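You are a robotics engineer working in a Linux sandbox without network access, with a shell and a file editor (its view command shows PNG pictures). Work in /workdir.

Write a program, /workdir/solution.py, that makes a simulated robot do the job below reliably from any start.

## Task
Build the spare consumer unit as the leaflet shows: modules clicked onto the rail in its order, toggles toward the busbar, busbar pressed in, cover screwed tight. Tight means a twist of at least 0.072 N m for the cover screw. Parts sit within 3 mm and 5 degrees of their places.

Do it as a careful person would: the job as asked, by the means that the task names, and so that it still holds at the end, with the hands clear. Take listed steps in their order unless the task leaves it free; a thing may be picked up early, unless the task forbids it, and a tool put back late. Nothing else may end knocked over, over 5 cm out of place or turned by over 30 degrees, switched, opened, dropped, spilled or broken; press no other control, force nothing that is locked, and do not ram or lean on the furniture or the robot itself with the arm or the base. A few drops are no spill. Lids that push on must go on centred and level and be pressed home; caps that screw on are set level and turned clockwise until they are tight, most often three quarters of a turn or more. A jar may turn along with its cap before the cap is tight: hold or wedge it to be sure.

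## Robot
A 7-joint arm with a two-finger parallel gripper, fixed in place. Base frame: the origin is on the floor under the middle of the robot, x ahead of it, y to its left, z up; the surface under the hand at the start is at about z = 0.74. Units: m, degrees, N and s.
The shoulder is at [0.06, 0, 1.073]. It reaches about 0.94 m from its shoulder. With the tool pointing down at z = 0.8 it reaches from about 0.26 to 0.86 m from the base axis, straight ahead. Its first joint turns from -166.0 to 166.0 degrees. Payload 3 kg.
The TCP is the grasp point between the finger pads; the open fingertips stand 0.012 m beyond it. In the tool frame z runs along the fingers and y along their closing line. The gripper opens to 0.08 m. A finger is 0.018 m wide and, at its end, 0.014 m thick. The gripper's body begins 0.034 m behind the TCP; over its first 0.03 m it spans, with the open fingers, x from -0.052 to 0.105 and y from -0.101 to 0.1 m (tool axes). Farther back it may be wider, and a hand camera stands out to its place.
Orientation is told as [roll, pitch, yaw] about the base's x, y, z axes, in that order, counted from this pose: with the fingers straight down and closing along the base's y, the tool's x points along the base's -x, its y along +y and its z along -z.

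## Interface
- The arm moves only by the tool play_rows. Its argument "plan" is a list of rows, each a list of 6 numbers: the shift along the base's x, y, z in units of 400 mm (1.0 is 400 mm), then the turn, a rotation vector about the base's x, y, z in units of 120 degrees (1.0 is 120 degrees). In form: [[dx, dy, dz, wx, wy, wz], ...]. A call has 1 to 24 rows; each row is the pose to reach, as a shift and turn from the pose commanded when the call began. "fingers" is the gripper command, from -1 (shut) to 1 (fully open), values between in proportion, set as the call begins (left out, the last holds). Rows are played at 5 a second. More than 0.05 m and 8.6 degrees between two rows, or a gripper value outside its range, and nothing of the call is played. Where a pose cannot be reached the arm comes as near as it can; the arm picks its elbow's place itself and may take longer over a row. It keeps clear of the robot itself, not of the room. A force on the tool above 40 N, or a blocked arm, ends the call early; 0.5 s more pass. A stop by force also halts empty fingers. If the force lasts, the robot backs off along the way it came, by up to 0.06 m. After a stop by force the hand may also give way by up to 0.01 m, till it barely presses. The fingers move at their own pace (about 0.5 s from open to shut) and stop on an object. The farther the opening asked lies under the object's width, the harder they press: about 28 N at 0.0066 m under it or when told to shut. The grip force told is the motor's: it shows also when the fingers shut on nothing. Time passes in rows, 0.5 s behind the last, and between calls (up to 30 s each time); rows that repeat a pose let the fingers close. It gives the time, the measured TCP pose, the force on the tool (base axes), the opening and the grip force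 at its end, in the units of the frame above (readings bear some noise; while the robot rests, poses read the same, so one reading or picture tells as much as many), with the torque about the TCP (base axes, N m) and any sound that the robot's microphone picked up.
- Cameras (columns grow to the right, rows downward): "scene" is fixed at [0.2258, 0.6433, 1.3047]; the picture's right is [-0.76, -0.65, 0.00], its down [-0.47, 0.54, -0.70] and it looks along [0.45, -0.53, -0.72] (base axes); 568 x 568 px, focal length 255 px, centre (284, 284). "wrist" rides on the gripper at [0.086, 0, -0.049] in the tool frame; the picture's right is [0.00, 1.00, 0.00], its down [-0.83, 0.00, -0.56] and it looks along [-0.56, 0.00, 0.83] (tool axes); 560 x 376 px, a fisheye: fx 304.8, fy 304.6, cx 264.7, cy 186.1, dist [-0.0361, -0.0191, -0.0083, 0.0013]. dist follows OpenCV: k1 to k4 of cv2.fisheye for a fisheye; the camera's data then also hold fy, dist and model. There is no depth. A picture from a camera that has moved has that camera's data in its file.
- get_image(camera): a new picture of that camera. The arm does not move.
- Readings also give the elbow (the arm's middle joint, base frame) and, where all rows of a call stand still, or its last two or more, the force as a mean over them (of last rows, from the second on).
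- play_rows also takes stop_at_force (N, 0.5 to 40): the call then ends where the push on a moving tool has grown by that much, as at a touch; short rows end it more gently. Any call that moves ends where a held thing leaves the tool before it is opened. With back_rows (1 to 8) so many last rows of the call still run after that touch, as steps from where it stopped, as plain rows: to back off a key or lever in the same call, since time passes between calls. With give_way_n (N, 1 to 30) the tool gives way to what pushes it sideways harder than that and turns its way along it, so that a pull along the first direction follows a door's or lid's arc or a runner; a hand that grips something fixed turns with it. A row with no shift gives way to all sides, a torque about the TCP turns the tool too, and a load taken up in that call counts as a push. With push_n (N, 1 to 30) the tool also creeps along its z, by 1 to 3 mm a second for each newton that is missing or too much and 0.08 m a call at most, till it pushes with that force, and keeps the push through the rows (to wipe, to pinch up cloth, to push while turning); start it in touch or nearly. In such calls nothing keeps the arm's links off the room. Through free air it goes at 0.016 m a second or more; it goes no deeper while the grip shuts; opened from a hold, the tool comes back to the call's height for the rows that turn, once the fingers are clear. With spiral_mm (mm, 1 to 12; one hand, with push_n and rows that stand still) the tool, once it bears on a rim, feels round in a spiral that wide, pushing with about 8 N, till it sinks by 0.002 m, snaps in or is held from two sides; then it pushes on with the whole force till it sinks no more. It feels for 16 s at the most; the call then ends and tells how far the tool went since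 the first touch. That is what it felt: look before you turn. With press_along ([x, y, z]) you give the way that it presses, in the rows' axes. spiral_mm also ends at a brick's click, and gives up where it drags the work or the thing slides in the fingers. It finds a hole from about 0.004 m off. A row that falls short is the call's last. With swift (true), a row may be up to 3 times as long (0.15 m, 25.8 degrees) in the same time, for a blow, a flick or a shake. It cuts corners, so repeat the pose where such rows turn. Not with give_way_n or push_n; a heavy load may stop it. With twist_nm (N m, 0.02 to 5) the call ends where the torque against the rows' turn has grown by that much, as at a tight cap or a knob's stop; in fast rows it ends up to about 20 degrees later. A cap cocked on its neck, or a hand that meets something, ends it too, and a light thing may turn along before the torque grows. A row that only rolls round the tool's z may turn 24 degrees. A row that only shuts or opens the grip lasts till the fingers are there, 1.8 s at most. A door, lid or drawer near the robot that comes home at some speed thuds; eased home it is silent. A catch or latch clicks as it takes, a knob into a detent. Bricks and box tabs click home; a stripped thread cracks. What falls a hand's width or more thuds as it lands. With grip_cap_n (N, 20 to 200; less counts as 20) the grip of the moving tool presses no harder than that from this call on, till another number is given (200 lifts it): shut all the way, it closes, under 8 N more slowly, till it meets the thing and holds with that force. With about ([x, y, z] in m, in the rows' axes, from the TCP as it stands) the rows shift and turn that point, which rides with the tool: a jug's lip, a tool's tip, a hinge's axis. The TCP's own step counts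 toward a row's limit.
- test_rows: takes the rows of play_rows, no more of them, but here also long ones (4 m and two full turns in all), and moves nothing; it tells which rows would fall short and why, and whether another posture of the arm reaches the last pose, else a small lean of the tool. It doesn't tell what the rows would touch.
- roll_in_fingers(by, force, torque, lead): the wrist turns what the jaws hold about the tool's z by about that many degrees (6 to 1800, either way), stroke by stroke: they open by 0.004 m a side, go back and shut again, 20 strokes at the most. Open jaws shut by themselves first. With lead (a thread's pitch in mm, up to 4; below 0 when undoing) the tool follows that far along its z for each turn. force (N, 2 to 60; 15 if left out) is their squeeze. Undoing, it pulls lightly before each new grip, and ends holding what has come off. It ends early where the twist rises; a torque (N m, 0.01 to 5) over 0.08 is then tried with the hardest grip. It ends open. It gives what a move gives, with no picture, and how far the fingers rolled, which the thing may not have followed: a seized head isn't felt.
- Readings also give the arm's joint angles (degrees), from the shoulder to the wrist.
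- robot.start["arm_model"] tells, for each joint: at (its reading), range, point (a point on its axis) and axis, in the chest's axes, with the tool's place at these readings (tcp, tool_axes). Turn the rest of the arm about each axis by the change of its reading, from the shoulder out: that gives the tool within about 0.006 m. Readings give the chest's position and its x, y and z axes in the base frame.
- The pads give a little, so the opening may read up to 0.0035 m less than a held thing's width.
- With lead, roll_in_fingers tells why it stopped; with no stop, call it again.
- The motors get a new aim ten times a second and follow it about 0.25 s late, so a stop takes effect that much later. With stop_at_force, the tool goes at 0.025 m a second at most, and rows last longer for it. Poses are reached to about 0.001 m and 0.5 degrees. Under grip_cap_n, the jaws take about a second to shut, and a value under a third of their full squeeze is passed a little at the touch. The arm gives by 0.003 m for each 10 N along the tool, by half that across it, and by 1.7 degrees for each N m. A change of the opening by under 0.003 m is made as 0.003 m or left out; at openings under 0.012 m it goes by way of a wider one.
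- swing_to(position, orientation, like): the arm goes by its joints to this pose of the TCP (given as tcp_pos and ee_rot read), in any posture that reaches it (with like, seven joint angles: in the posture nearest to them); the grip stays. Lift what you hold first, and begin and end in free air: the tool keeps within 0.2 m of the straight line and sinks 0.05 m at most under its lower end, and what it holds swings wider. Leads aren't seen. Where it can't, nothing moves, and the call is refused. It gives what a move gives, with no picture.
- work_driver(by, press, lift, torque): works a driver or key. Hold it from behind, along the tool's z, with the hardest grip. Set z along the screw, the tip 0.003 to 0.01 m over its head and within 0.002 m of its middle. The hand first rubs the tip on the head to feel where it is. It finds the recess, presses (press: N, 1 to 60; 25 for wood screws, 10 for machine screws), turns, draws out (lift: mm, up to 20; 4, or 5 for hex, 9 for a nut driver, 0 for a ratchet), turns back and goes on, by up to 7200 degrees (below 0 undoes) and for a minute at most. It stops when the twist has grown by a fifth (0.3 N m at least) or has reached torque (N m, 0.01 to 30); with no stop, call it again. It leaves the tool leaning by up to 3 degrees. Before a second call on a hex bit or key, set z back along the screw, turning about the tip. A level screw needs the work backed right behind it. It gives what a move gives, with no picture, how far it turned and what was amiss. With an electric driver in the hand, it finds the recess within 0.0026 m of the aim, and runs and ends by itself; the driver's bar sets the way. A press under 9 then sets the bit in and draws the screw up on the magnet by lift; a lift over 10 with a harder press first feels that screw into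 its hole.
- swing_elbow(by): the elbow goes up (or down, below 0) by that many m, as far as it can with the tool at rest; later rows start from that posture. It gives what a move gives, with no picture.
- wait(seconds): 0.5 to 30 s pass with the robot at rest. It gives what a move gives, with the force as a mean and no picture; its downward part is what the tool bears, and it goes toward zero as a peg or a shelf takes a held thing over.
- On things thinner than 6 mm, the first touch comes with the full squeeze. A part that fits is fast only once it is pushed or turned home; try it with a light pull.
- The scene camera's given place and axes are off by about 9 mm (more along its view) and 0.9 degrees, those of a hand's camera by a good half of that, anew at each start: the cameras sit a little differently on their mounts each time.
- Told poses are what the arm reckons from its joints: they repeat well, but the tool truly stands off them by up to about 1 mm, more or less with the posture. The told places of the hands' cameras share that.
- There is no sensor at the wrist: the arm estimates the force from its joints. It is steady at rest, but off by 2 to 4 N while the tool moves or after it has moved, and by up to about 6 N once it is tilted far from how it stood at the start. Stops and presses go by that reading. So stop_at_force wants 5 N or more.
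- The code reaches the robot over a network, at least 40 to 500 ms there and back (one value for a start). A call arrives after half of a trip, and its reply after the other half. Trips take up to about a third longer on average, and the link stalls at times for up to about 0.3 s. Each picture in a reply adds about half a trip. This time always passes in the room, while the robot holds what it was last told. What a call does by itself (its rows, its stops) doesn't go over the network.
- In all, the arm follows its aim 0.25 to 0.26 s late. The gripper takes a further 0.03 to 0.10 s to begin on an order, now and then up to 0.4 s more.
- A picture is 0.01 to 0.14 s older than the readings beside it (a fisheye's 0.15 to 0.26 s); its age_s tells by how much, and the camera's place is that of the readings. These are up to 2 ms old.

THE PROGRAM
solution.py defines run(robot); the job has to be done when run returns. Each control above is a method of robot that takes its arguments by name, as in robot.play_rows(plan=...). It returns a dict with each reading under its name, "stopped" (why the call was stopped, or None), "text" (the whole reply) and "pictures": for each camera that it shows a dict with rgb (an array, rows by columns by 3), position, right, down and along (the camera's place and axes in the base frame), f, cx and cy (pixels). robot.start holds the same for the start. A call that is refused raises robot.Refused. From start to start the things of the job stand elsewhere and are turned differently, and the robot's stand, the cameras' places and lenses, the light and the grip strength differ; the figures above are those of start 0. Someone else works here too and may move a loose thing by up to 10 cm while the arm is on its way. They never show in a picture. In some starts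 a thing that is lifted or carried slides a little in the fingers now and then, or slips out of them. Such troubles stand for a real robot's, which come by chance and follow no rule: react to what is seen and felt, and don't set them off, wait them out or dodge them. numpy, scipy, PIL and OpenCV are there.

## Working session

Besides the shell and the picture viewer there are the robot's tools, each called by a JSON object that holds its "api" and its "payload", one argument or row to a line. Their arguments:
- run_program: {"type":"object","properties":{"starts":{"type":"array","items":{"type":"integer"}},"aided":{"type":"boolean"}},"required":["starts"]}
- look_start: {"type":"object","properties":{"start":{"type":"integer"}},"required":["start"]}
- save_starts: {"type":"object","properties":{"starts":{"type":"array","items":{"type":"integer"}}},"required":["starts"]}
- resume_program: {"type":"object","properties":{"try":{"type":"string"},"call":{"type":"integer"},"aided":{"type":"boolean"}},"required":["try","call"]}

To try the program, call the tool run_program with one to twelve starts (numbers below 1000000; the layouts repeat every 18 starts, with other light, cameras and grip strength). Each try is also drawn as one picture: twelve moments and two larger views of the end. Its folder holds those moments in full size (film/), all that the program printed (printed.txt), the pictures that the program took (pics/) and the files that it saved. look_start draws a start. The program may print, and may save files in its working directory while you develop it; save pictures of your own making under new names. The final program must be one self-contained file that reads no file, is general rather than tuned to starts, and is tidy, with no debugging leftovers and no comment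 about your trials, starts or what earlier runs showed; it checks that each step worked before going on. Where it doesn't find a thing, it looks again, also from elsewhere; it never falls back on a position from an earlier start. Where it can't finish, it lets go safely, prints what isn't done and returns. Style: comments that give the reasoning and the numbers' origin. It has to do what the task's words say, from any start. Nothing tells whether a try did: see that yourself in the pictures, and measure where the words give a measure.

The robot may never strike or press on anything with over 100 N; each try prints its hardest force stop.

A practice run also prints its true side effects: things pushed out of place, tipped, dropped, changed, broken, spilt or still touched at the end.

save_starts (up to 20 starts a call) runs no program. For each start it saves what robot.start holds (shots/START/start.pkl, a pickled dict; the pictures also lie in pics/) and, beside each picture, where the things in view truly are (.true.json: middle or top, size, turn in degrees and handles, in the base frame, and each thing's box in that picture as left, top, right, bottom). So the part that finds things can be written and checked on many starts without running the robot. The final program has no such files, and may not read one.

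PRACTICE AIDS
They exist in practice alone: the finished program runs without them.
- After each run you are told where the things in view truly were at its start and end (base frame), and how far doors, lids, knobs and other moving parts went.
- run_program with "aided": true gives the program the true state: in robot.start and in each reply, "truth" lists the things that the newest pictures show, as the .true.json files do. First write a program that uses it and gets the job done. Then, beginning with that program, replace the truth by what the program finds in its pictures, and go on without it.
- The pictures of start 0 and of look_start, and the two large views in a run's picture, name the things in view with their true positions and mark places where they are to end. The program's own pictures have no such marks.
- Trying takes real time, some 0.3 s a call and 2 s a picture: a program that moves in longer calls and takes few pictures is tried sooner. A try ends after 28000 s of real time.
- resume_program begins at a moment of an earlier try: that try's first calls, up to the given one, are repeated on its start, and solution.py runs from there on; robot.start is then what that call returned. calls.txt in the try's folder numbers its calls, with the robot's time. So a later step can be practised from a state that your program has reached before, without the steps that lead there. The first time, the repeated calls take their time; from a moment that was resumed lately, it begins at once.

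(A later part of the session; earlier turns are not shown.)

{"api": "run_program", "payload": {
  "starts": [38,44,47,53,36,41,45]
}}

```text
start 38: the program ran to its end; ended at 352 s after 206 calls; force stops 0; side effects: none; picture: runs/034_start38/film.png
truly, at the start (base frame, m): front cover middle [0.563, 0.297, 0.778], turned -45.0 degrees; main switch middle [0.179, 0.688, 0.79], turned -45.0 degrees; safety switch middle [0.129, 0.738, 0.79], turned -45.0 degrees; forty amp breaker middle [0.062, 0.621, 0.79], turned -45.0 degrees; thirty-two amp breaker middle [0.228, 0.639, 0.79], turned -45.0 degrees; sixteen amp breaker middle [-0.001, 0.684, 0.79], turned -45.0 degrees; sixteen amp breaker middle [0.133, 0.55, 0.79], turned -45.0 degrees; six amp breaker middle [0.098, 0.585, 0.79], turned -45.0 degrees; six amp breaker middle [0.087, 0.78, 0.79], turned -45.0 degrees; blank module middle [0.03, 0.653, 0.786], turned -45.0 degrees; busbar middle [0.013, 0.546, 0.753], turned -45.0 degrees; cover screw middle [0.448, 0.164, 0.755], turned -158.0 degrees; consumer unit base middle [0.352, 0.494, 0.787], turned -45.0 degrees; consumer unit board middle [0.317, 0.458, 0.754], turned -45.0 degrees; consumer unit leaflet middle [0.528, 0.643, 0.873], turned -47.0 degrees; cross screwdriver middle [0.479, 0.204, 0.767], turned -45.0 degrees
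truly, at the end (base frame, m): front cover middle [0.563, 0.297, 0.778], turned -45.0 degrees; main switch middle [0.179, 0.688, 0.79], turned -45.0 degrees; safety switch middle [0.129, 0.738, 0.79], turned -45.0 degrees; forty amp breaker middle [0.062, 0.621, 0.79], turned -45.0 degrees; thirty-two amp breaker middle [0.228, 0.639, 0.79], turned -45.0 degrees; sixteen amp breaker middle [-0.001, 0.684, 0.79], turned -45.0 degrees; sixteen amp breaker middle [0.133, 0.55, 0.79], turned -45.0 degrees; six amp breaker middle [0.098, 0.585, 0.79], turned -45.0 degrees; six amp breaker middle [0.087, 0.78, 0.79], turned -45.0 degrees; blank module middle [0.03, 0.653, 0.786], turned -45.0 degrees; busbar middle [0.013, 0.546, 0.753], turned -45.0 degrees; cover screw middle [0.475, 0.516, 0.743], turned 57.0 degrees; consumer unit leaflet middle [0.528, 0.643, 0.873], turned -47.0 degrees; consumer unit base middle [0.352, 0.494, 0.787], turned -45.0 degrees; consumer unit board middle [0.317, 0.458, 0.754], turned -45.0 degrees; cross screwdriver middle [0.479, 0.204, 0.767], turned -45.0 degrees
truly, parts that move: bench leaf turns from 0 (shut) to 90 (open) degrees: -0 at the start, -0 to -0 on the way, -0 at the end
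clock 348 cpu 128 heard {'snap': 0, 'pop': 0}
Gave up: the cover screw has moved.
Not done: main switch not mounted, safety switch not mounted, green breaker not mounted, red breaker not mounted, blue breaker not mounted, blue breaker not mounted, yellow breaker not mounted, yellow breaker not mounted, blank module not mounted, busbar not mounted, cover not mounted, cover screw not mounted, cover screw not mounted.

start 44: the program ran to its end; ended at 1178 s after 882 calls; force stops 0; side effects: none; picture: runs/034_start44/film.png
truly, at the start (base frame, m): front cover middle [0.563, 0.368, 0.778], turned -45.0 degrees; main switch middle [0.164, 0.731, 0.77], turned -19.0 degrees; safety switch middle [0.15, 0.849, 0.77], turned 121.0 degrees; forty amp breaker middle [0.062, 0.692, 0.79], turned -45.0 degrees; thirty-two amp breaker middle [0.229, 0.709, 0.79], turned -45.0 degrees; sixteen amp breaker middle [-0.001, 0.755, 0.79], turned -45.0 degrees; sixteen amp breaker middle [0.133, 0.621, 0.79], turned -45.0 degrees; six amp breaker middle [0.098, 0.656, 0.79], turned -45.0 degrees; six amp breaker middle [0.087, 0.851, 0.79], turned -45.0 degrees; blank module middle [0.031, 0.723, 0.786], turned -45.0 degrees; busbar middle [0.171, 0.451, 0.753], turned 118.0 degrees; cover screw middle [0.344, 0.379, 0.755], turned -121.0 degrees; cross screwdriver middle [0.479, 0.274, 0.767], turned -45.0 degrees
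truly, at the end (base frame, m): front cover middle [0.352, 0.564, 0.814], turned -45.0 degrees; main switch middle [0.409, 0.507, 0.797], turned -46.0 degrees; safety switch middle [0.384, 0.533, 0.796], turned -46.0 degrees; forty amp breaker middle [0.365, 0.552, 0.797], turned -45.0 degrees; thirty-two amp breaker middle [0.352, 0.565, 0.797], turned -45.0 degrees; sixteen amp breaker middle [0.327, 0.59, 0.797], turned -45.0 degrees; sixteen amp breaker middle [0.339, 0.577, 0.796], turned -45.0 degrees; six amp breaker middle [0.314, 0.603, 0.796], turned -46.0 degrees; six amp breaker middle [0.301, 0.615, 0.796], turned -45.0 degrees; blank module middle [0.288, 0.628, 0.793], turned -45.0 degrees; cover screw middle [0.344, 0.443, 0.755], turned -138.0 degrees; cover screw middle [0.272, 0.645, 0.824], turned 121.0 degrees; consumer unit board middle [0.317, 0.529, 0.754], turned -45.0 degrees; consumer unit base middle [0.352, 0.565, 0.787], turned -45.0 degrees; cross screwdriver middle [0.479, 0.274, 0.767], turned -45.0 degrees; consumer unit leaflet middle [0.539, 0.705, 0.873], turned -39.0 degrees
truly, parts that move: bench leaf turns from 0 (shut) to 90 (open) degrees: -0 at the start, -0 to -0 on the way, -0 at the end
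clock 1174 cpu 151 heard {'snap': 14, 'pop': 4}
Gave up: there is no way to take the cover screw.
Not done: cover screw not mounted, cover screw not tight.

start 47: the program ran to its end; ended at 1566 s after 988 calls; force stops 0; side effects: none; picture: runs/034_start47/film.png
truly, at the start (base frame, m): front cover middle [0.598, 0.332, 0.778], turned -45.0 degrees; main switch middle [0.262, 0.763, 0.77], turned 51.0 degrees; safety switch middle [0.171, 0.727, 0.77], turned 51.0 degrees; forty amp breaker middle [0.098, 0.656, 0.79], turned -45.0 degrees; thirty-two amp breaker middle [0.264, 0.674, 0.79], turned -45.0 degrees; sixteen amp breaker middle [0.034, 0.72, 0.79], turned -45.0 degrees; sixteen amp breaker middle [0.168, 0.585, 0.79], turned -45.0 degrees; six amp breaker middle [0.133, 0.621, 0.79], turned -45.0 degrees; six amp breaker middle [0.123, 0.815, 0.79], turned -45.0 degrees; blank module middle [0.066, 0.688, 0.786], turned -45.0 degrees; busbar middle [0.314, 0.309, 0.754], turned -14.0 degrees; cover screw middle [0.236, 0.433, 0.755], turned 168.0 degrees; consumer unit board middle [0.352, 0.493, 0.754], turned -45.0 degrees; consumer unit base middle [0.388, 0.529, 0.787], turned -45.0 degrees; cross screwdriver middle [0.515, 0.239, 0.767], turned -45.0 degrees
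truly, at the end (base frame, m): front cover middle [0.388, 0.531, 0.814], turned -45.0 degrees; main switch middle [0.445, 0.472, 0.797], turned -45.0 degrees; safety switch middle [0.42, 0.498, 0.796], turned -45.0 degrees; forty amp breaker middle [0.401, 0.517, 0.796], turned -46.0 degrees; thirty-two amp breaker middle [0.388, 0.53, 0.796], turned -46.0 degrees; sixteen amp breaker middle [0.362, 0.555, 0.797], turned -45.0 degrees; sixteen amp breaker middle [0.375, 0.542, 0.796], turned -46.0 degrees; six amp breaker middle [0.35, 0.568, 0.797], turned -45.0 degrees; six amp breaker middle [0.337, 0.581, 0.797], turned -45.0 degrees; blank module middle [0.324, 0.594, 0.793], turned -45.0 degrees; cover screw middle [0.075, 0.643, 0.755], turned 43.0 degrees; consumer unit board middle [0.352, 0.494, 0.754], turned -45.0 degrees
truly, parts that move: bench leaf turns from 0 (shut) to 90 (open) degrees: -0 at the start, -0 to -0 on the way, -0 at the end
clock 1563 cpu 158 heard {'snap': 15, 'pop': 5}
Gave up: stopped in row 2: the arm was blocked (forearm on something outside); the commanded pose is now the measured one.
Not done: cover screw not mounted, cover screw not mounted.

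start 53: the program ran to its end; ended at 1081 s after 760 calls; force stops 0; side effects: none; picture: runs/034_start53/film.png
truly, at the start (base frame, m): front cover middle [0.775, 0.297, 0.778], turned -45.0 degrees; main switch middle [0.391, 0.688, 0.79], turned -45.0 degrees; safety switch middle [0.383, 0.769, 0.77], turned 78.0 degrees; forty amp breaker middle [0.274, 0.621, 0.79], turned -45.0 degrees; thirty-two amp breaker middle [0.441, 0.639, 0.79], turned -45.0 degrees; sixteen amp breaker middle [0.211, 0.684, 0.79], turned -45.0 degrees; sixteen amp breaker middle [0.345, 0.55, 0.79], turned -45.0 degrees; six amp breaker middle [0.31, 0.585, 0.79], turned -45.0 degrees; six amp breaker middle [0.299, 0.78, 0.79], turned -45.0 degrees; blank module middle [0.243, 0.653, 0.786], turned -45.0 degrees; busbar middle [0.358, 0.435, 0.756], turned 144.0 degrees; cover screw middle [0.545, 0.379, 0.756], turned 135.0 degrees; consumer unit board middle [0.529, 0.458, 0.754], turned -45.0 degrees; consumer unit base middle [0.564, 0.494, 0.787], turned -45.0 degrees; cross screwdriver middle [0.692, 0.204, 0.767], turned -45.0 degrees
truly, at the end (base frame, m): front cover middle [0.775, 0.297, 0.778], turned -45.0 degrees; main switch middle [0.622, 0.437, 0.797], turned -45.0 degrees; safety switch middle [0.597, 0.462, 0.797], turned -45.0 degrees; forty amp breaker middle [0.577, 0.481, 0.797], turned -46.0 degrees; thirty-two amp breaker middle [0.565, 0.494, 0.797], turned -45.0 degrees; sixteen amp breaker middle [0.539, 0.52, 0.796], turned -45.0 degrees; sixteen amp breaker middle [0.552, 0.507, 0.796], turned -45.0 degrees; six amp breaker middle [0.527, 0.532, 0.796], turned -45.0 degrees; six amp breaker middle [0.514,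 0.545, 0.797], turned -46.0 degrees; blank module middle [0.441, 0.591, 0.783], turned 135.0 degrees; busbar middle [0.359, 0.435, 0.756], turned 144.0 degrees; consumer unit base middle [0.565, 0.494, 0.787], turned -45.0 degrees; consumer unit board middle [0.529, 0.459, 0.754], turned -45.0 degrees; consumer unit leaflet middle [0.705, 0.696, 0.873], turned -49.0 degrees
clock 1075 cpu 130 heard {'snap': 12, 'pop': 5}
Gave up: there is no way to take the blank module.
Not done: blank module not mounted, busbar not mounted, cover not mounted, cover screw not mounted, cover screw not mounted.

start 36: the program ran to its end; ended at 2144 s after 1198 calls; force stops 1, the hardest at 40 N; side effects: none; picture: runs/034_start36/film.png
truly, at the start (base frame, m): front cover middle [0.608, -0.038, 0.778], turned -90.0 degrees; main switch middle [0.613, 0.51, 0.79], turned -90.0 degrees; safety switch middle [0.639, 0.589, 0.77], turned 49.0 degrees; forty amp breaker middle [0.483, 0.545, 0.79], turned -90.0 degrees; thirty-two amp breaker middle [0.613, 0.44, 0.79], turned -90.0 degrees; sixteen amp breaker middle [0.483, 0.635, 0.79], turned -90.0 degrees; sixteen amp breaker middle [0.483, 0.445, 0.79], turned -90.0 degrees; six amp breaker middle [0.483, 0.495, 0.79], turned -90.0 degrees; six amp breaker middle [0.613, 0.64, 0.79], turned -90.0 degrees; blank module middle [0.483, 0.59, 0.786], turned -90.0 degrees; busbar middle [0.449, 0.183, 0.756], turned -6.0 degrees; cover screw middle [0.446, -0.074, 0.756], turned 173.0 degrees
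truly, at the end (base frame, m): front cover middle [0.598, 0.251, 0.814], turned -90.0 degrees; main switch middle [0.598, 0.169, 0.797], turned -90.0 degrees; safety switch middle [0.598, 0.205, 0.797], turned -90.0 degrees; forty amp breaker middle [0.598, 0.232, 0.797], turned -90.0 degrees; thirty-two amp breaker middle [0.598, 0.25, 0.797], turned -90.0 degrees; sixteen amp breaker middle [0.598, 0.286, 0.797], turned -90.0 degrees; sixteen amp breaker middle [0.598, 0.268, 0.797], turned -90.0 degrees; six amp breaker middle [0.598, 0.304, 0.797], turned -89.0 degrees; six amp breaker middle [0.598, 0.322, 0.796], turned -90.0 degrees; blank module middle [0.598, 0.34, 0.793], turned -90.0 degrees; cover screw middle [0.598, 0.363, 0.819], turned -55.0 degrees; cover screw middle [0.599, 0.137, 0.819], turned -76.0 degrees; cross screwdriver middle [0.485, -0.048, 0.767], turned -91.0 degrees; consumer unit board middle [0.548, 0.25, 0.754], turned -90.0 degrees; consumer unit base middle [0.598, 0.25, 0.787], turned -90.0 degrees; consumer unit leaflet middle [0.834, 0.226, 0.873], turned -90.0 degrees
clock 2143 cpu 127 heard {'snap': 10, 'pop': 0}
The unit is built and both screws are tight.

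start 41: the program ran to its end; ended at 1947 s after 1117 calls; force stops 0; side effects: none; picture: runs/034_start41/film.png
truly, at the start (base frame, m): front cover middle [0.608, -0.088, 0.778], turned -90.0 degrees; main switch middle [0.584, 0.465, 0.77], turned -59.0 degrees; safety switch middle [0.613, 0.53, 0.79], turned -90.0 degrees; forty amp breaker middle [0.483, 0.495, 0.79], turned -90.0 degrees; thirty-two amp breaker middle [0.613, 0.39, 0.79], turned -90.0 degrees; sixteen amp breaker middle [0.483, 0.585, 0.79], turned -90.0 degrees; sixteen amp breaker middle [0.483, 0.395, 0.79], turned -90.0 degrees; six amp breaker middle [0.483, 0.445, 0.79], turned -90.0 degrees; six amp breaker middle [0.613, 0.59, 0.79], turned -90.0 degrees; blank module middle [0.42, 0.544, 0.761], turned 99.0 degrees; busbar middle [0.424, 0.13, 0.756], turned 121.0 degrees; cover screw middle [0.458, 0.345, 0.756], turned 9.0 degrees; cover screw middle [0.396, -0.078, 0.749], turned -161.0 degrees; cross screwdriver middle [0.483, -0.095, 0.767], turned -90.0 degrees; consumer unit board middle [0.548, 0.2, 0.754], turned -90.0 degrees
truly, at the end (base frame, m): front cover middle [0.6, 0.2, 0.814], turned -90.0 degrees; main switch middle [0.599, 0.119, 0.797], turned -90.0 degrees; safety switch middle [0.599, 0.155, 0.797], turned -90.0 degrees; forty amp breaker middle [0.599, 0.182, 0.797], turned -90.0 degrees; thirty-two amp breaker middle [0.599, 0.2, 0.797], turned -90.0 degrees; sixteen amp breaker middle [0.599, 0.236, 0.797], turned -90.0 degrees; sixteen amp breaker middle [0.599, 0.218, 0.797], turned -90.0 degrees; six amp breaker middle [0.599, 0.254, 0.797], turned -90.0 degrees; six amp breaker middle [0.599, 0.272, 0.797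], turned -90.0 degrees; blank module middle [0.599, 0.29, 0.793], turned -90.0 degrees; cover screw middle [0.599, 0.087, 0.819], turned -28.0 degrees; cross screwdriver middle [0.487, -0.095, 0.767], turned -91.0 degrees; consumer unit board middle [0.549, 0.2, 0.754], turned -90.0 degrees; consumer unit base middle [0.599, 0.2, 0.787], turned -90.0 degrees
truly, parts that move: bench leaf turns from 0 (shut) to 90 (open) degrees: -0 at the start, -0 to -0 on the way, -0 at the end
clock 1946 cpu 133 heard {'snap': 10, 'pop': 0}
The unit is built and both screws are tight.

start 45: the program ran to its end; ended at 1786 s after 1237 calls; force stops 0; side effects: none; picture: runs/034_start45/film.png
truly, at the start (base frame, m): front cover middle [0.634, 0.368, 0.778], turned -45.0 degrees; main switch middle [0.297, 0.783, 0.77], turned 60.0 degrees; safety switch middle [0.2, 0.808, 0.79], turned -45.0 degrees; forty amp breaker middle [0.133, 0.692, 0.79], turned -45.0 degrees; thirty-two amp breaker middle [0.299, 0.709, 0.79], turned -45.0 degrees; sixteen amp breaker middle [0.069, 0.755, 0.79], turned -45.0 degrees; sixteen amp breaker middle [0.204, 0.621, 0.79], turned -45.0 degrees; six amp breaker middle [0.168, 0.656, 0.79], turned -45.0 degrees; six amp breaker middle [0.158, 0.851, 0.79], turned -45.0 degrees; blank module middle [0.101, 0.723, 0.786], turned -45.0 degrees; busbar middle [0.304, 0.416, 0.756], turned -40.0 degrees; cover screw middle [0.335, 0.496, 0.756], turned 176.0 degrees; consumer unit board middle [0.388, 0.529, 0.754], turned -45.0 degrees; cross screwdriver middle [0.55, 0.274, 0.767], turned -45.0 degrees; consumer unit base middle [0.423, 0.564, 0.787], turned -45.0 degrees
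truly, at the end (base frame, m): front cover middle [0.422, 0.564, 0.814], turned -45.0 degrees; main switch middle [0.48, 0.507, 0.797], turned -45.0 degrees; safety switch middle [0.454, 0.532, 0.797], turned -45.0 degrees; forty amp breaker middle [0.435, 0.551, 0.797], turned -45.0 degrees; thirty-two amp breaker middle [0.422, 0.564, 0.797], turned -45.0 degrees; sixteen amp breaker middle [0.397, 0.589, 0.797], turned -45.0 degrees; sixteen amp breaker middle [0.409, 0.576, 0.796], turned -44.0 degrees; six amp breaker middle [0.384, 0.602, 0.797], turned -45.0 degrees; six amp breaker middle [0.371, 0.615, 0.797], turned -45.0 degrees; blank module middle [0.358, 0.627, 0.793], turned -44.0 degrees; consumer unit base middle [0.422, 0.564, 0.787], turned -45.0 degrees; consumer unit board middle [0.387, 0.529, 0.754], turned -45.0 degrees; consumer unit leaflet middle [0.641, 0.649, 0.873], turned -45.0 degrees; cross screwdriver middle [0.55, 0.275, 0.767], turned -45.0 degrees
truly, parts that move: bench leaf turns from 0 (shut) to 90 (open) degrees: -0 at the start, -0 to -0 on the way, -0 at the end
clock 1782 cpu 160 heard {'snap': 12, 'pop': 2}
Gave up: there is no way to take the cover screw.
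Not done: cover screw not mounted, cover screw not mounted.
```

```bash
cd /workdir; X="sighting|  measure|  screw |tip|feel|lowered|inspect|test|press|align|take True|posture"; W=190 ./lg 034_start44 100 2000 "$X" | grep -v -E "^\[[0-9]+s v[0-9]+\] find .*(breaker|switch|module)" | cut -c1-175 | head -90
```

```text
[116s v24] move main switch (-14.4,251.6,17.7) up[-0.0, -1.0, -0.0] yaw151.2 (-17.4,254.4,34.5) y-29 p-0 -> (-130.0,-480.0,5.7) up[-0.0, -1.0, 0.0] yaw180.0 (-134.0,-478.9,22.
[154s v28] move main switch (-131.4,-484.1,5.7) up[0.0, -1.0, 0.0] yaw-179.9 (-131.3,-507.6,5.7) y-90 p45 -> (-130.0,-480.0,25.7) yaw60.0 (-130.0,-480.0,49.2) y150 p-45 w45 co
[198s v32] move main switch (-129.8,-479.8,25.8) yaw60.3 (-131.6,-478.9,46.5) y150 p-0 -> (0.0,-81.0,44.2) yaw0.0 (-0.0,-79.0,64.9) y90 p-0 w45 cost 0.0 FINAL
[237s v35]     ! heard: snap F [-1.1 -1.  15.5] w 0.0449 q 
[241s v35] DONE mount_module main switch catches 1
[244s v36] move yellow breaker (15.5,389.8,37.6) yaw0.0 (15.5,389.8,61.3) y90 p-35 -> (-130.0,130.0,37.7) yaw60.0 (-130.0,130.0,61.3) y150 p-35 w45 cost 1.6 
[255s v37] move yellow breaker (15.5,389.8,37.6) yaw0.0 (15.5,389.8,61.3) y90 p-35 -> (-130.0,130.0,37.7) yaw60.0 (-130.0,130.0,61.3) y150 p-35 w45 cost 1.6 
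[291s v40]     ! out of reach, approached as far as the arm can: row 1 F [-3.2 -0.1 -3. ] w 0.0568 q [53.4, 33.1, 19.7, 106.1, 20.2, 64.0, -135.6]
[296s v41] move safety switch (59.3,344.0,17.7) up[0.0, -1.0, -0.0] yaw81.0 (36.7,347.5,27.5) y171 p35 -> (-10.0,-480.0,25.7) yaw0.0 (-10.0,-489.7,48.5) y90 p-55 w45 cost 6.4 
[342s v45] move safety switch (-9.7,-480.0,25.9) yaw0.4 (-9.7,-478.0,46.6) y90 p-0 -> (0.1,-44.6,44.1) yaw-0.1 (0.1,-42.6,64.9) y90 p-0 w45 cost 0.0 FINAL
[359s v47]     ! heard: thud / stopped in row 6: the held thing left the tool; the commanded pose is now the measured one F [-0.6  0.3 -2.8] w 0.0 q [44.9, 26.6, -24.9, 104.2,
[359s v47] move TROUBLE stopped in row 6: the held thing left the tool; the commanded pose is now the measured one
[359s v47] travel TROUBLE stopped in row 6: the held thing left the tool; the commanded pose is now the measured one
[359s v47] mount_module TROUBLE stopped in row 6: the held thing left the tool; the commanded pose is now the measured one
[375s v51] freed
[381s v52] move safety switch (-34.6,-465.4,25.6) yaw18.1 (-35.2,-463.5,48.0) y-72 p12 -> (0.1,-44.6,44.1) yaw-0.1 (0.1,-42.6,66.5) y-90 p12 w45 cost 0.1 FINAL
[414s v55]     ! heard: snap F [-0.8 -0.7 15. ] w 0.0449 q 
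[415s v55]     ! heard: pop F [ 1.7  0.6 -1.3] w 0.0449 q [94.6, 42.5, -40.5, 108.8, 55.9, 47.2, 66.1]
[416s v55]     ! heard: snap F [-0.44 -1.43  0.17] w 0.0568 q 
[418s v55] DONE mount_module safety switch catches 2
[423s v56] move green breaker (-114.8,294.9,37.7) yaw-0.1 (-114.8,296.9,58.4) y90 p-0 -> (-1.1,-18.0,44.1) yaw0.1 (-1.1,-16.0,64.9) y90 p-0 w45 cost 0.0 FINAL
[444s v59] mount_module TROUBLE the green breaker met something on its way to the rail
[459s v59] freed
[462s v60] move green breaker (-115.3,292.5,37.6) yaw-1.0 (-115.3,294.5,60.0) y89 p-12 -> (-0.7,-17.6,44.1) yaw-0.0 (-0.7,-15.6,66.5) y90 p-12 w45 cost 0.1 FINAL
[467s v61] take TROUBLE the green breaker has moved
[467s v61] mount_module TROUBLE the green breaker has moved
[469s v61] freed
[472s v62] gone ['green breaker']
[489s v67] move green breaker (-115.6,286.4,37.6) yaw-0.9 (-115.6,288.4,60.0) y89 p12 -> (-0.7,-17.6,44.1) yaw-0.0 (-0.7,-15.6,66.5) y90 p12 w45 cost 0.1 FINAL
[520s v70]     ! heard: snap, pop F [ 2.8 -2.9 16.2] w 0.0446 q 
[521s v70]     ! heard: snap F [2.6 1.  0.4] w 0.0446 q 
[523s v70] DONE mount_module green breaker catches 3
[526s v71] move red breaker (15.0,190.0,37.7) yaw-0.2 (15.0,192.0,58.4) y90 p0 -> (-0.6,0.6,44.1) yaw0.0 (-0.6,2.6,64.9) y90 p-0 w45 cost 0.0 FINAL
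[560s v74]     ! heard: snap F [ 1.4 -4.1 15.6] w 0.0449 q 
[564s v74] DONE mount_module red breaker catches 4
[567s v75] move blue breaker (-115.0,195.0,37.6) yaw-0.1 (-115.0,197.0,58.4) y90 p-0 -> (-0.7,18.6,44.1) yaw-0.0 (-0.7,20.6,64.9) y90 p-0 w45 cost 0.0 FINAL
[599s v78]     ! heard: snap F [-0.6 -2.5 17.3] w 0.0449 q 
[602s v78] DONE mount_module blue breaker catches 5
[606s v79] move blue breaker (-114.6,385.0,37.7) yaw0.0 (-114.6,387.0,58.4) y90 p-0 -> (-0.6,36.4,44.1) yaw0.2 (-0.6,38.4,64.9) y90 p-0 w45 cost 0.0 FINAL
[638s v82]     ! heard: snap, pop F [ 1.4 -0.9 15.4] w 0.0449 q 
[639s v82]     ! heard: snap F [-1.3  1.6 -1.7] w 0.0449 q 
[641s v82] DONE mount_module blue breaker catches 6
[644s v83] move yellow breaker (-114.9,245.0,37.7) yaw-0.1 (-114.9,247.0,58.4) y90 p0 -> (-0.7,54.8,44.1) yaw-0.0 (-0.7,56.8,64.9) y90 p-0 w45 cost 0.0 FINAL
[676s v86]     ! heard: snap F [ 3.9 -3.6 16.2] w 0.0446 q 
[680s v86] DONE mount_module yellow breaker catches 7
[683s v87] move yellow breaker (-129.2,130.0,37.4) yaw60.2 (-130.9,131.0,58.1) y150 p0 -> (-0.8,73.0,44.1) yaw-0.0 (-0.8,75.0,64.9) y90 p0 w45 cost 0.0 FINAL
[717s v90]     ! heard: snap F [ 0.9 -3.8 16. ] w 0.0449 q 
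[721s v90] DONE mount_module yellow breaker catches 8
[724s v91] move blank module (-114.7,340.0,34.0) yaw-0.1 (-114.7,342.0,58.4) y90 p0 -> (-0.3,91.0,40.5) yaw-0.5 (-0.2,93.0,64.9) y90 p-0 w45 cost 0.0 FINAL
[762s v94]     ! heard: snap, pop F [-0.4 -1.9 17.8] w 0.0444 q 
[763s v94]     ! heard: snap F [-1.1  0.8 -0.1] w 0.0444 q 
[766s v94] DONE mount_module blank module catches 9
[769s v95] move busbar (-208.4,47.4,0.4) up[-0.94, 0.11, 0.31] yaw72.9 (-198.9,42.7,15.3) y-17 p36 -> (-36.1,9.6,54.7) yaw-0.0 (-47.0,9.6,69.4) y-0 p-35 w28 cost 4.9 FINAL
[774s v96] take False w 0.0396
[774s v96] move busbar (-209.4,48.1,-0.6) up[-0.97, 0.1, 0.21] yaw73.7 (-198.7,43.5,13.7) y-16 p32 -> (-36.1,9.6,54.7) yaw-0.0 (-47.6,9.6,69.1) y-0 p-45 w28 cost 5.1 FINAL
[810s v99]   touch 0.3
[815s v99]     ! heard: snap F [-1.7 -1.8 22.8] w 0.0 q 
[817s v99] DONE mount_busbar catches 10
[827s v101] move cover (9.8,-288.3,25.7) yaw-0.0 (55.8,-288.3,52.5) y90 p0 -> (-0.3,0.6,61.0) yaw-0.0 (45.7,0.5,87.8) y90 p0 w11 cost 0.0 FINAL
[863s v104] DONE mount_cover catches 10
[874s v107] move screw (105.1,-289.1,-8.3) yaw138.1 (111.1,-289.1,0.8) y180 p-0 -> (-50.0,-370.0,5.7) yaw108.1 (-44.8,-373.0,14.8) y150 p-0 w19 cost 5.5 
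[917s v112] move screw (-36.0,-378.3,3.7) yaw61.3 (-24.5,-384.6,14.6) y-29 p0 -> (-50.0,-370.0,3.7) yaw90.0 (-36.9,-370.0,14.6) y0 p0 w8 cost 9.0 
[951s v117] move screw (-50.5,-369.9,3.7) yaw90.3 (-40.1,-369.8,15.9) y0 p50 -> (-0.2,113.6,76.0) yaw-45.0 (7.1,120.9,88.2) y-135 p-31 w8 cost 4.9 FINAL
[994s v119]   peck [-1. -1.] (3.6, 1.5, 0.7)
[1028s v123] DONE set_screw screw catches 10
[1064s v132] move screw (-92.3,-79.9,3.7) yaw142.3 (-93.3,-79.9,15.1) y180 p20 -> (10.0,-240.0,5.7) yaw-157.7 (9.5,-240.8,17.1) y-120 p20 w19 cost 13.6 
[1072s v133] take TROUBLE the screw has moved
[1072s v133] insert TROUBLE the screw has moved
[1072s v133] set_screw TROUBLE the screw has moved
[1075s v133] freed
[1088s v136] move screw (-92.5,-79.7,3.7) yaw142.2 (-93.4,-79.7,15.1) y180 p20 -> (10.0,-240.0,5.7) yaw-157.8 (9.5,-240.8,17.1) y-120 p20 w19 cost 11.6 
[1096s v137] take TROUBLE the screw has moved
[1096s v137] insert TROUBLE the screw has moved
[1096s v137] set_screw TROUBLE the screw has moved
[1099s v137] freed
[1112s v140] move screw (-92.4,-79.5,3.7) yaw143.2 (-93.4,-79.5,15.1) y-180 p20 -> (10.0,-240.0,5.7) yaw-156.8 (9.5,-240.8,17.1) y-120 p20 w19 cost 13.6 
[1120s v141] take TROUBLE the screw has moved
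[1120s v141] insert TROUBLE the screw has moved
[1120s v141] set_screw TROUBLE the screw has moved
[1123s v141] freed
[1136s v144] move screw (-92.2,-79.6,3.7) yaw142.0 (-93.2,-79.6,15.1) y180 p20 -> (10.0,-240.0,5.7) yaw-158.0 (9.5,-240.8,17.1) y-120 p20 w19 cost 13.6 
[1144s v145] take TROUBLE the screw has moved
[1144s v145] insert TROUBLE the screw has moved
[1144s v145] set_screw TROUBLE the screw has moved
[1147s v145] freed
[1161s v148] next_move TROUBLE there is no way to take the screw
[1161s v148] insert TROUBLE there is no way to take the screw
[1161s v148] set_screw TROUBLE there is no way to take the screw
[1164s v148] freed
[1174s v151] next_move TROUBLE there is no way to take the screw
```

```bash
cd /workdir; X="sighting|  measure|  screw |tip|feel|lowered|inspect|test|press|align|take True|posture"; ./lg 034_start53 100 2000 "$X" | sed 's/ yaw-\?0\.[0-9]//g' | grep -v FINAL | cut -c1-150 | head -60; ./lg 034_start53 900 1080 "sighting|  measure|test" | cut -c1-150 | head -50
```

```text
[138s v26] move screw (-94.7,-66.5,3.7) (-92.5,-66.5,15.1) y-180 p20 -> (-160.0,-320.0,5.7) yaw-179.4 (-162.2,-320.0,17.1) y0 p20 w19 cost 5.4 
[220s v32]     ! heard: snap F [-3.9 -4.9 16.7] w 0.0449 q 
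[225s v32] DONE mount_module main switch catches 1
[229s v33] move yellow breaker (15.0,390.0,37.6) (15.0,390.0,61.0) y-90 p24 -> (-140.0,480.0,25.6) yaw30.0 (-140.0,480.0,49.0) y-60 p24 w45 cost 0.8 
[236s v34] move yellow breaker (15.0,390.0,37.6) (15.0,390.0,61.0) y-90 p24 -> (-140.0,480.0,25.6) yaw30.0 (-140.0,480.0,49.0) y-60 p24 w45 cost 0.8 
[263s v36]     ! stopped in row 4: the held thing left the tool; the commanded pose is now the measured one F [-0.5 -0.5 -0.7] w 0.0 q [64.7, 63.6, 8.
[263s v36] move TROUBLE stopped in row 4: the held thing left the tool; the commanded pose is now the measured one
[263s v36] take TROUBLE stopped in row 4: the held thing left the tool; the commanded pose is now the measured one
[263s v36] mount_module TROUBLE stopped in row 4: the held thing left the tool; the commanded pose is now the measured one
[282s v40] find yellow breaker 0.45 (15.2,389.5,37.6)
[282s v40] freed
[287s v41] move yellow breaker (15.2,389.5,37.6) (15.2,389.5,61.0) y89 p-24 -> (-140.0,480.0,25.6) yaw-120.0 (-140.0,480.0,49.0) y-30 p-24 w45 cost 0.
[294s v42] move yellow breaker (15.2,389.5,37.6) (15.2,389.5,61.0) y89 p-24 -> (-140.0,480.0,25.6) yaw-120.0 (-140.0,480.0,49.0) y-30 p-24 w45 cost 0.
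[332s v46] move safety switch (66.5,322.0,17.7) up[0.0, -1.0, 0.0] yaw1.5 (70.5,321.1,34.5) y2 p-20 -> (-150.0,-120.0,17.7) up[-0.0, -1.0, 0.0] yaw150
[374s v50] move safety switch (-149.4,-120.5,17.5) up[-0.0, -1.0, -0.0] yaw150.1 (-160.3,-139.4,27.2) y60 p-25 -> (-150.0,-120.0,37.6) yaw-30.0 (-154.
[414s v54] move safety switch (-150.1,-119.4,38.7) up[0.01, -0.0, 1.0] yaw-30.1 (-149.2,-117.5,59.5) y60 p0 -> (-0.1,-44.6,44.2) (-0.1,-42.6,64.9) y90
[449s v57]     ! heard: snap F [-0.8 -0.7 15.5] w 0.0449 q 
[453s v57] DONE mount_module safety switch catches 2
[495s v61]     ! heard: snap F [-1.5 -0.5 17.9] w 0.0447 q 
[499s v61] DONE mount_module green breaker catches 3
[521s v64]     ! heard: thud / stopped in row 7: the held thing left the tool; the commanded pose is now the measured one F [-0.2  0.6  0.3] w 0.0 q [
[521s v64] move TROUBLE stopped in row 7: the held thing left the tool; the commanded pose is now the measured one
[521s v64] travel TROUBLE stopped in row 7: the held thing left the tool; the commanded pose is now the measured one
[521s v64] mount_module TROUBLE stopped in row 7: the held thing left the tool; the commanded pose is now the measured one
[539s v68] find red breaker 0.56 (12.6,144.1,37.6) yaw2.4
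[539s v68] freed
[586s v72]     ! heard: snap F [-1.5 -6.3 19.8] w 0.0447 q 
[590s v72] DONE mount_module red breaker catches 4
[635s v76]     ! heard: snap F [-1.3 -3.1 18.6] w 0.0447 q 
[639s v76] DONE mount_module blue breaker catches 5
[668s v80]     ! heard: pop F [ 0.4  0.5 -0.7] w 0.0447 q [29.9, 42.2, 23.7, 87.8, -26.2, 55.3, -71.2]
[669s v80]     ! heard: snap F [-0.5  0.1  1.6] w 0.0447 q 
[671s v80] mount_module TROUBLE the blue breaker met something on its way to the rail
[688s v80] freed
[696s v82] take False w 0.0568
[720s v85]     ! heard: pop F [0.1 0.  1.1] w 0.0447 q [18.8, 51.2, 33.0, 87.6, -17.5, 48.3, -81.8]
[722s v85]     ! heard: snap F [-0.7  0.8  0.9] w 0.0447 q 
[724s v85]     ! heard: pop F [-0.5 -0.6 -0.3] w 0.0447 q [19.0, 52.0, 32.6, 87.6, -17.8, 47.6, -81.8]
[734s v85]     ! heard: snap F [-1.8 -3.4 19.4] w 0.0447 q 
[739s v85] DONE mount_module blue breaker catches 5
[760s v87]   touch -0.6
[778s v87]     ! heard: pop F [ 0.  -0.4  0.7] w 0.0 q [25.9, 49.0, 25.5, 84.7, -24.6, 51.8, -76.1]
[778s v87]   touch -0.6
[779s v87]     ! heard: snap F [-1.7 -2.4  7.9] w 0.0 q 
[789s v87]   touch -0.6
[808s v87]   touch -0.3
[826s v87]   touch -0.5
[845s v87]   touch -0.6
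[873s v90]     ! stopped in row 4: the held thing left the tool; the commanded pose is now the measured one F [-0.2 -0.1 -0.4] w 0.0 q [38.6, 38.1, 30
[873s v90] move TROUBLE stopped in row 4: the held thing left the tool; the commanded pose is now the measured one
[873s v90] take TROUBLE stopped in row 4: the held thing left the tool; the commanded pose is now the measured one
[873s v90] mount_module TROUBLE stopped in row 4: the held thing left the tool; the commanded pose is now the measured one
[892s v94] find yellow breaker 0.57 (-113.9,245.1,37.7)
[892s v94] freed
[936s v98]     ! heard: snap F [-1.5 -2.7 19.5] w 0.0447 q 
[940s v98] DONE mount_module yellow breaker catches 6
[991s v102]     ! heard: snap, pop F [-1.8 -4.3 18.6] w 0.0447 q 
[992s v102]     ! heard: snap F [ 1.9 -0.9  0.7] w 0.0447 q 
[995s v102] DONE mount_module yellow breaker catches 7
[1020s v105]     ! stopped in row 15: the held thing left the tool; the commanded pose is now the measured one F [-0.6 -0.4  0.6] w 0.0046 q [27.8, 44
[908s v96]   feel False (-113.8,247.2,59.9) y-89 p12 F [-0.3  0.1  1.1]
[911s v96]   lowered (-113.9,245.0,37.7) yaw0.4 (-115.1,247.0,60.9) y-90 p12
[914s v97] take True w 0.0447
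[917s v98] inspect 0.71 slid 0.5 [ 0.  0. -0.] [0. 0. 0.]
[917s v98]   align (0.0,0.0,0.0) yaw0.1
[922s v98]   feel False (0.7,57.6,21.0) yaw0.2 F [-0.6  0.8  0.7]
[929s v98]   feel True (0.9,54.7,7.9) yaw0.2 F [-0.3  0.2  2.6]
[936s v98]     ! heard: snap F [-1.5 -2.7 19.5] w 0.0447 q 
[937s v98]   press True (0.4,54.2,6.6) up[0.01, 0.0, 1.0] yaw0.2 F [ 2.9  2.2 -0.4]
[940s v98] DONE mount_module yellow breaker catches 6
[946s v99] move yellow breaker (-140.3,479.9,25.8) yaw-120.3 (-138.5,478.9,46.5) y150 p0 -> (-0.1,72.0,44.2) yaw0.1 (-0.1,74.0,64.9) y-90 p-0 w45 cost
[956s v100]   feel False (-138.3,479.6,46.9) y149 p-0 F [-1.1  0.6  0.7]
[959s v100]   lowered (-140.6,480.2,25.7) yaw-120.6 (-139.0,478.4,45.9) y150 p-0
[962s v101] take True w 0.0447
[972s v102] inspect 0.72 slid 1.4 [0. 0. 0.] [0. 0. 0.]
[972s v102]   align (-0.0,0.1,0.0) yaw-0.4
[977s v102]   feel False (0.4,74.7,21.1) up[-0.0, -0.01, 1.0] yaw-0.6 F [-1.  -0.6  0.4]
[985s v102]   feel True (0.4,72.5,7.7) up[-0.01, 0.0, 1.0] yaw-0.4 F [-1.8 -1.9  1.4]
[991s v102]     ! heard: snap, pop F [-1.8 -4.3 18.6] w 0.0447 q 
[992s v102]     ! heard: snap F [ 1.9 -0.9  0.7] w 0.0447 q 
[992s v102]   press True (0.1,72.2,6.7) yaw-0.5 F [ 1.9 -0.9  0.7]
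[995s v102] DONE mount_module yellow breaker catches 7
[1000s v103] move blank module (-115.1,340.1,34.0) yaw0.2 (-115.1,342.1,58.4) y90 p-0 -> (0.6,90.1,40.5) yaw-0.4 (0.7,92.1,64.9) y90 p0 w45 cost 0.0 F
[1010s v104]   feel False (-114.7,342.8,57.9) y90 p0 F [0.3 0.3 1.4]
[1013s v104]   lowered (-114.9,340.0,34.0) yaw0.3 (-115.3,341.6,58.3) y90 p0
[1016s v105] take True w 0.0444
[1020s v105]     ! stopped in row 15: the held thing left the tool; the commanded pose is now the measured one F [-0.6 -0.4  0.6] w 0.0046 q [27.8, 44
[1020s v105] move TROUBLE stopped in row 15: the held thing left the tool; the commanded pose is now the measured one
[1020s v105] travel TROUBLE stopped in row 15: the held thing left the tool; the commanded pose is now the measured one
[1020s v105] mount_module TROUBLE stopped in row 15: the held thing left the tool; the commanded pose is now the measured one
[1038s v109] find blank module 0.73 (-18.6,156.0,31.0) up[0.47, 0.78, -0.42] yaw-138.8
[1038s v109] freed
[1044s v110] next_move TROUBLE there is no way to take the blank module
[1044s v110] mount_module TROUBLE there is no way to take the blank module
[1050s v110] freed
[1052s v111] next_move TROUBLE there is no way to take the blank module
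[1052s v111] mount_module TROUBLE there is no way to take the blank module
[1058s v111] freed
[1060s v112] next_move TROUBLE there is no way to take the blank module
[1060s v112] mount_module TROUBLE there is no way to take the blank module
[1066s v112] freed
[1067s v113] next_move TROUBLE there is no way to take the blank module
[1067s v113] mount_module TROUBLE there is no way to take the blank module
[1073s v113] freed
[1075s v114] next_move TROUBLE there is no way to take the blank module
[1075s v114] mount_module TROUBLE there is no way to take the blank module
[1075s v114] Traceback (most recent call last):
```

```bash
cd /workdir; for r in runs/034* runs/012*; do echo $r $(grep -c "! .*left the tool" $r/log.txt) of $(grep -c "take True" $r/log.txt) gone $(grep -c "gone \[" $r/log.txt); done; X="sighting|  measure|  screw |tip|feel|lowered|inspect|test|press|align|take True|posture|FINAL|heard: snap F|(move|travel|take|insert) TROUBLE|DONE mount_module"; ./lg 034_start47 100 2000 "$X" | sed 's/ yaw-\?0\.[0-9]//g' | cut -c1-160 | head -70
```

```text
runs/034_start36 0 of 22 gone 0
runs/034_start38 0 of 0 gone 0
runs/034_start41 1 of 19 gone 0
runs/034_start44 1 of 20 gone 1
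runs/034_start45 4 of 22 gone 1
runs/034_start47 0 of 19 gone 2
runs/034_start53 4 of 15 gone 0
runs/012_start11 2 of 19 gone 0
runs/012_start13 0 of 18 gone 1
runs/012_start3 0 of 0 gone 0
runs/012_start6 0 of 0 gone 0
[233s v39] move screw (-203.6,-295.5,-2.1) up[0.0, 0.77, -0.63] yaw-140.3 (-209.6,-295.5,0.8) y-180 p-0 -> (-190.0,-480.0,-1.0) up[0.0, 0.77, -0.63] yaw-170.3 (
[276s v42] move main switch (76.5,254.2,17.7) up[0.0, -1.0, -0.0] yaw171.9 (74.1,236.9,27.5) y82 p-0 -> (40.0,-490.0,5.7) up[-0.0, -1.0, 0.0] yaw150.0 (31.3,-50
[319s v46] move main switch (39.8,-490.5,5.8) up[-0.0, -1.0, -0.0] yaw150.1 (28.1,-510.9,5.7) y-120 p45 -> (40.0,-490.0,25.6) yaw-60.0 (40.0,-490.0,49.2) y30 p-
[365s v49]     ! out of reach, approached as far as the arm can: row 1 F [1.3 0.7 1.5] w 0.057 q [-10.0, 47.2, 26.3, 94.0, 45.6, 32.6, -106.6]
[417s v54] gone ['red breaker']
[433s v58] find red breaker 0.72 (14.8,190.0,37.6)
[439s v59] move yellow breaker (-114.9,245.0,37.7) (-114.9,247.0,58.4) y90 p0 -> (-110.0,150.0,37.7) (-110.0,152.0,58.4) y90 p-0 w45 cost 0.2 
[451s v60] move yellow breaker (-114.9,245.0,37.7) (-114.9,247.0,58.4) y90 p0 -> (-110.0,150.0,37.7) (-110.0,152.0,58.4) y90 p-0 w45 cost 0.2 
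[492s v64] gone ['red breaker']
[509s v68] find red breaker 0.73 (14.9,190.1,37.6)
[515s v69] move safety switch (-12.9,293.0,17.7) up[0.0, -1.0, 0.0] yaw-62.6 (-12.0,288.9,34.5) y117 p0 -> (-80.0,-480.0,5.7) up[-0.0, -1.0, 0.0] yaw180.0 (-84.
[559s v73] move safety switch (-79.8,-480.4,5.6) up[0.0, -1.0, 0.0] yaw-179.8 (-79.7,-503.9,5.7) y-90 p45 -> (-80.0,-480.0,25.6) yaw30.0 (-80.0,-480.0,49.2) y12
[791s v92]     ! heard: snap, pop, pop F [ 1.6 -3.1 17.1] w 0.0449 q 
[792s v92]     ! heard: pop, snap, pop F [ 0.3 -0.6 -0.1] w 0.0449 q 
[794s v92]     ! heard: snap, snap, snap F [ 0.37 -0.86 -0.67] w 0.0568 q 
[837s v96]     ! heard: snap, pop F [ 1.1 -5.2 17.8] w 0.0449 q 
[986s v109] move busbar (-207.8,-103.6,2.1) up[-0.97, 0.13, -0.19] yaw-59.1 (-221.0,-110.5,8.0) y31 p-11 -> (-150.0,180.0,4.2) up[-1.0, -0.0, 0.0] yaw-120.0 (-1
[999s v110] lower_to TROUBLE the fingers met something on their way to the busbar
[999s v110] mount_busbar TROUBLE the fingers met something on their way to the busbar
[1003s v110] freed
[1006s v111] move busbar (-208.7,-103.5,2.1) up[-0.97, 0.12, -0.21] yaw-59.8 (-210.8,-103.5,10.6) y122 p7 -> (-140.0,240.0,4.2) up[-1.0, -0.0, 0.0] yaw-120.0 (-
[1095s v118]   touch 1.2
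[1103s v118] DONE mount_busbar catches 10
[1155s v123] DONE mount_cover catches 10
[1184s v128]     ! out of reach, approached as far as the arm can: row 1 F [ 1.1 -0.5  1.1] w 0.0277 q [43.2, 13.1, -37.7, 122.5, -6.4, 64.1, -36.2]
[1315s v156] move screw (-139.7,126.0,3.7) yaw148.1 (-144.6,130.1,13.1) y-40 p-2 -> (-140.0,300.0,5.7) yaw-1.9 (-133.8,298.9,15.1) y170 p-2 w19 cost 4.7 
[1383s v162]     ! the forearm leant on something, up to 18 N F [ 0.5 -0.1 -1.1] w 0.0163 q [35.5, 67.1, 48.1, 90.9, -163.1, -16.3, -92.2]
[1387s v162] lower_to TROUBLE the fingers met something on their way to the screw
[1387s v162] set_screw TROUBLE the fingers met something on their way to the screw
[1390s v162] freed
[1424s v166] lower_to TROUBLE the fingers met something on their way to the screw
[1424s v166] set_screw TROUBLE the fingers met something on their way to the screw
[1427s v166] freed
[1457s v170] lower_to TROUBLE stopped in row 2: the arm was blocked (forearm on something outside); the commanded pose is now the measured one
[1457s v170] set_screw TROUBLE stopped in row 2: the arm was blocked (forearm on something outside); the commanded pose is now the measured one
[1460s v170] freed
[1495s v174] lower_to TROUBLE the fingers met something on their way to the screw
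[1495s v174] set_screw TROUBLE the fingers met something on their way to the screw
[1498s v174] freed
[1528s v178] lower_to TROUBLE stopped in row 2: the arm was blocked (forearm on something outside); the commanded pose is now the measured one
[1528s v178] set_screw TROUBLE stopped in row 2: the arm was blocked (forearm on something outside); the commanded pose is now the measured one
[1532s v178] freed
[1563s v182] lower_to TROUBLE stopped in row 2: the arm was blocked (forearm on something outside); the commanded pose is now the measured one
[1563s v182] set_screw TROUBLE stopped in row 2: the arm was blocked (forearm on something outside); the commanded pose is now the measured one
[1563s v182] Traceback (most recent call last):
[1566s v182] freed
```

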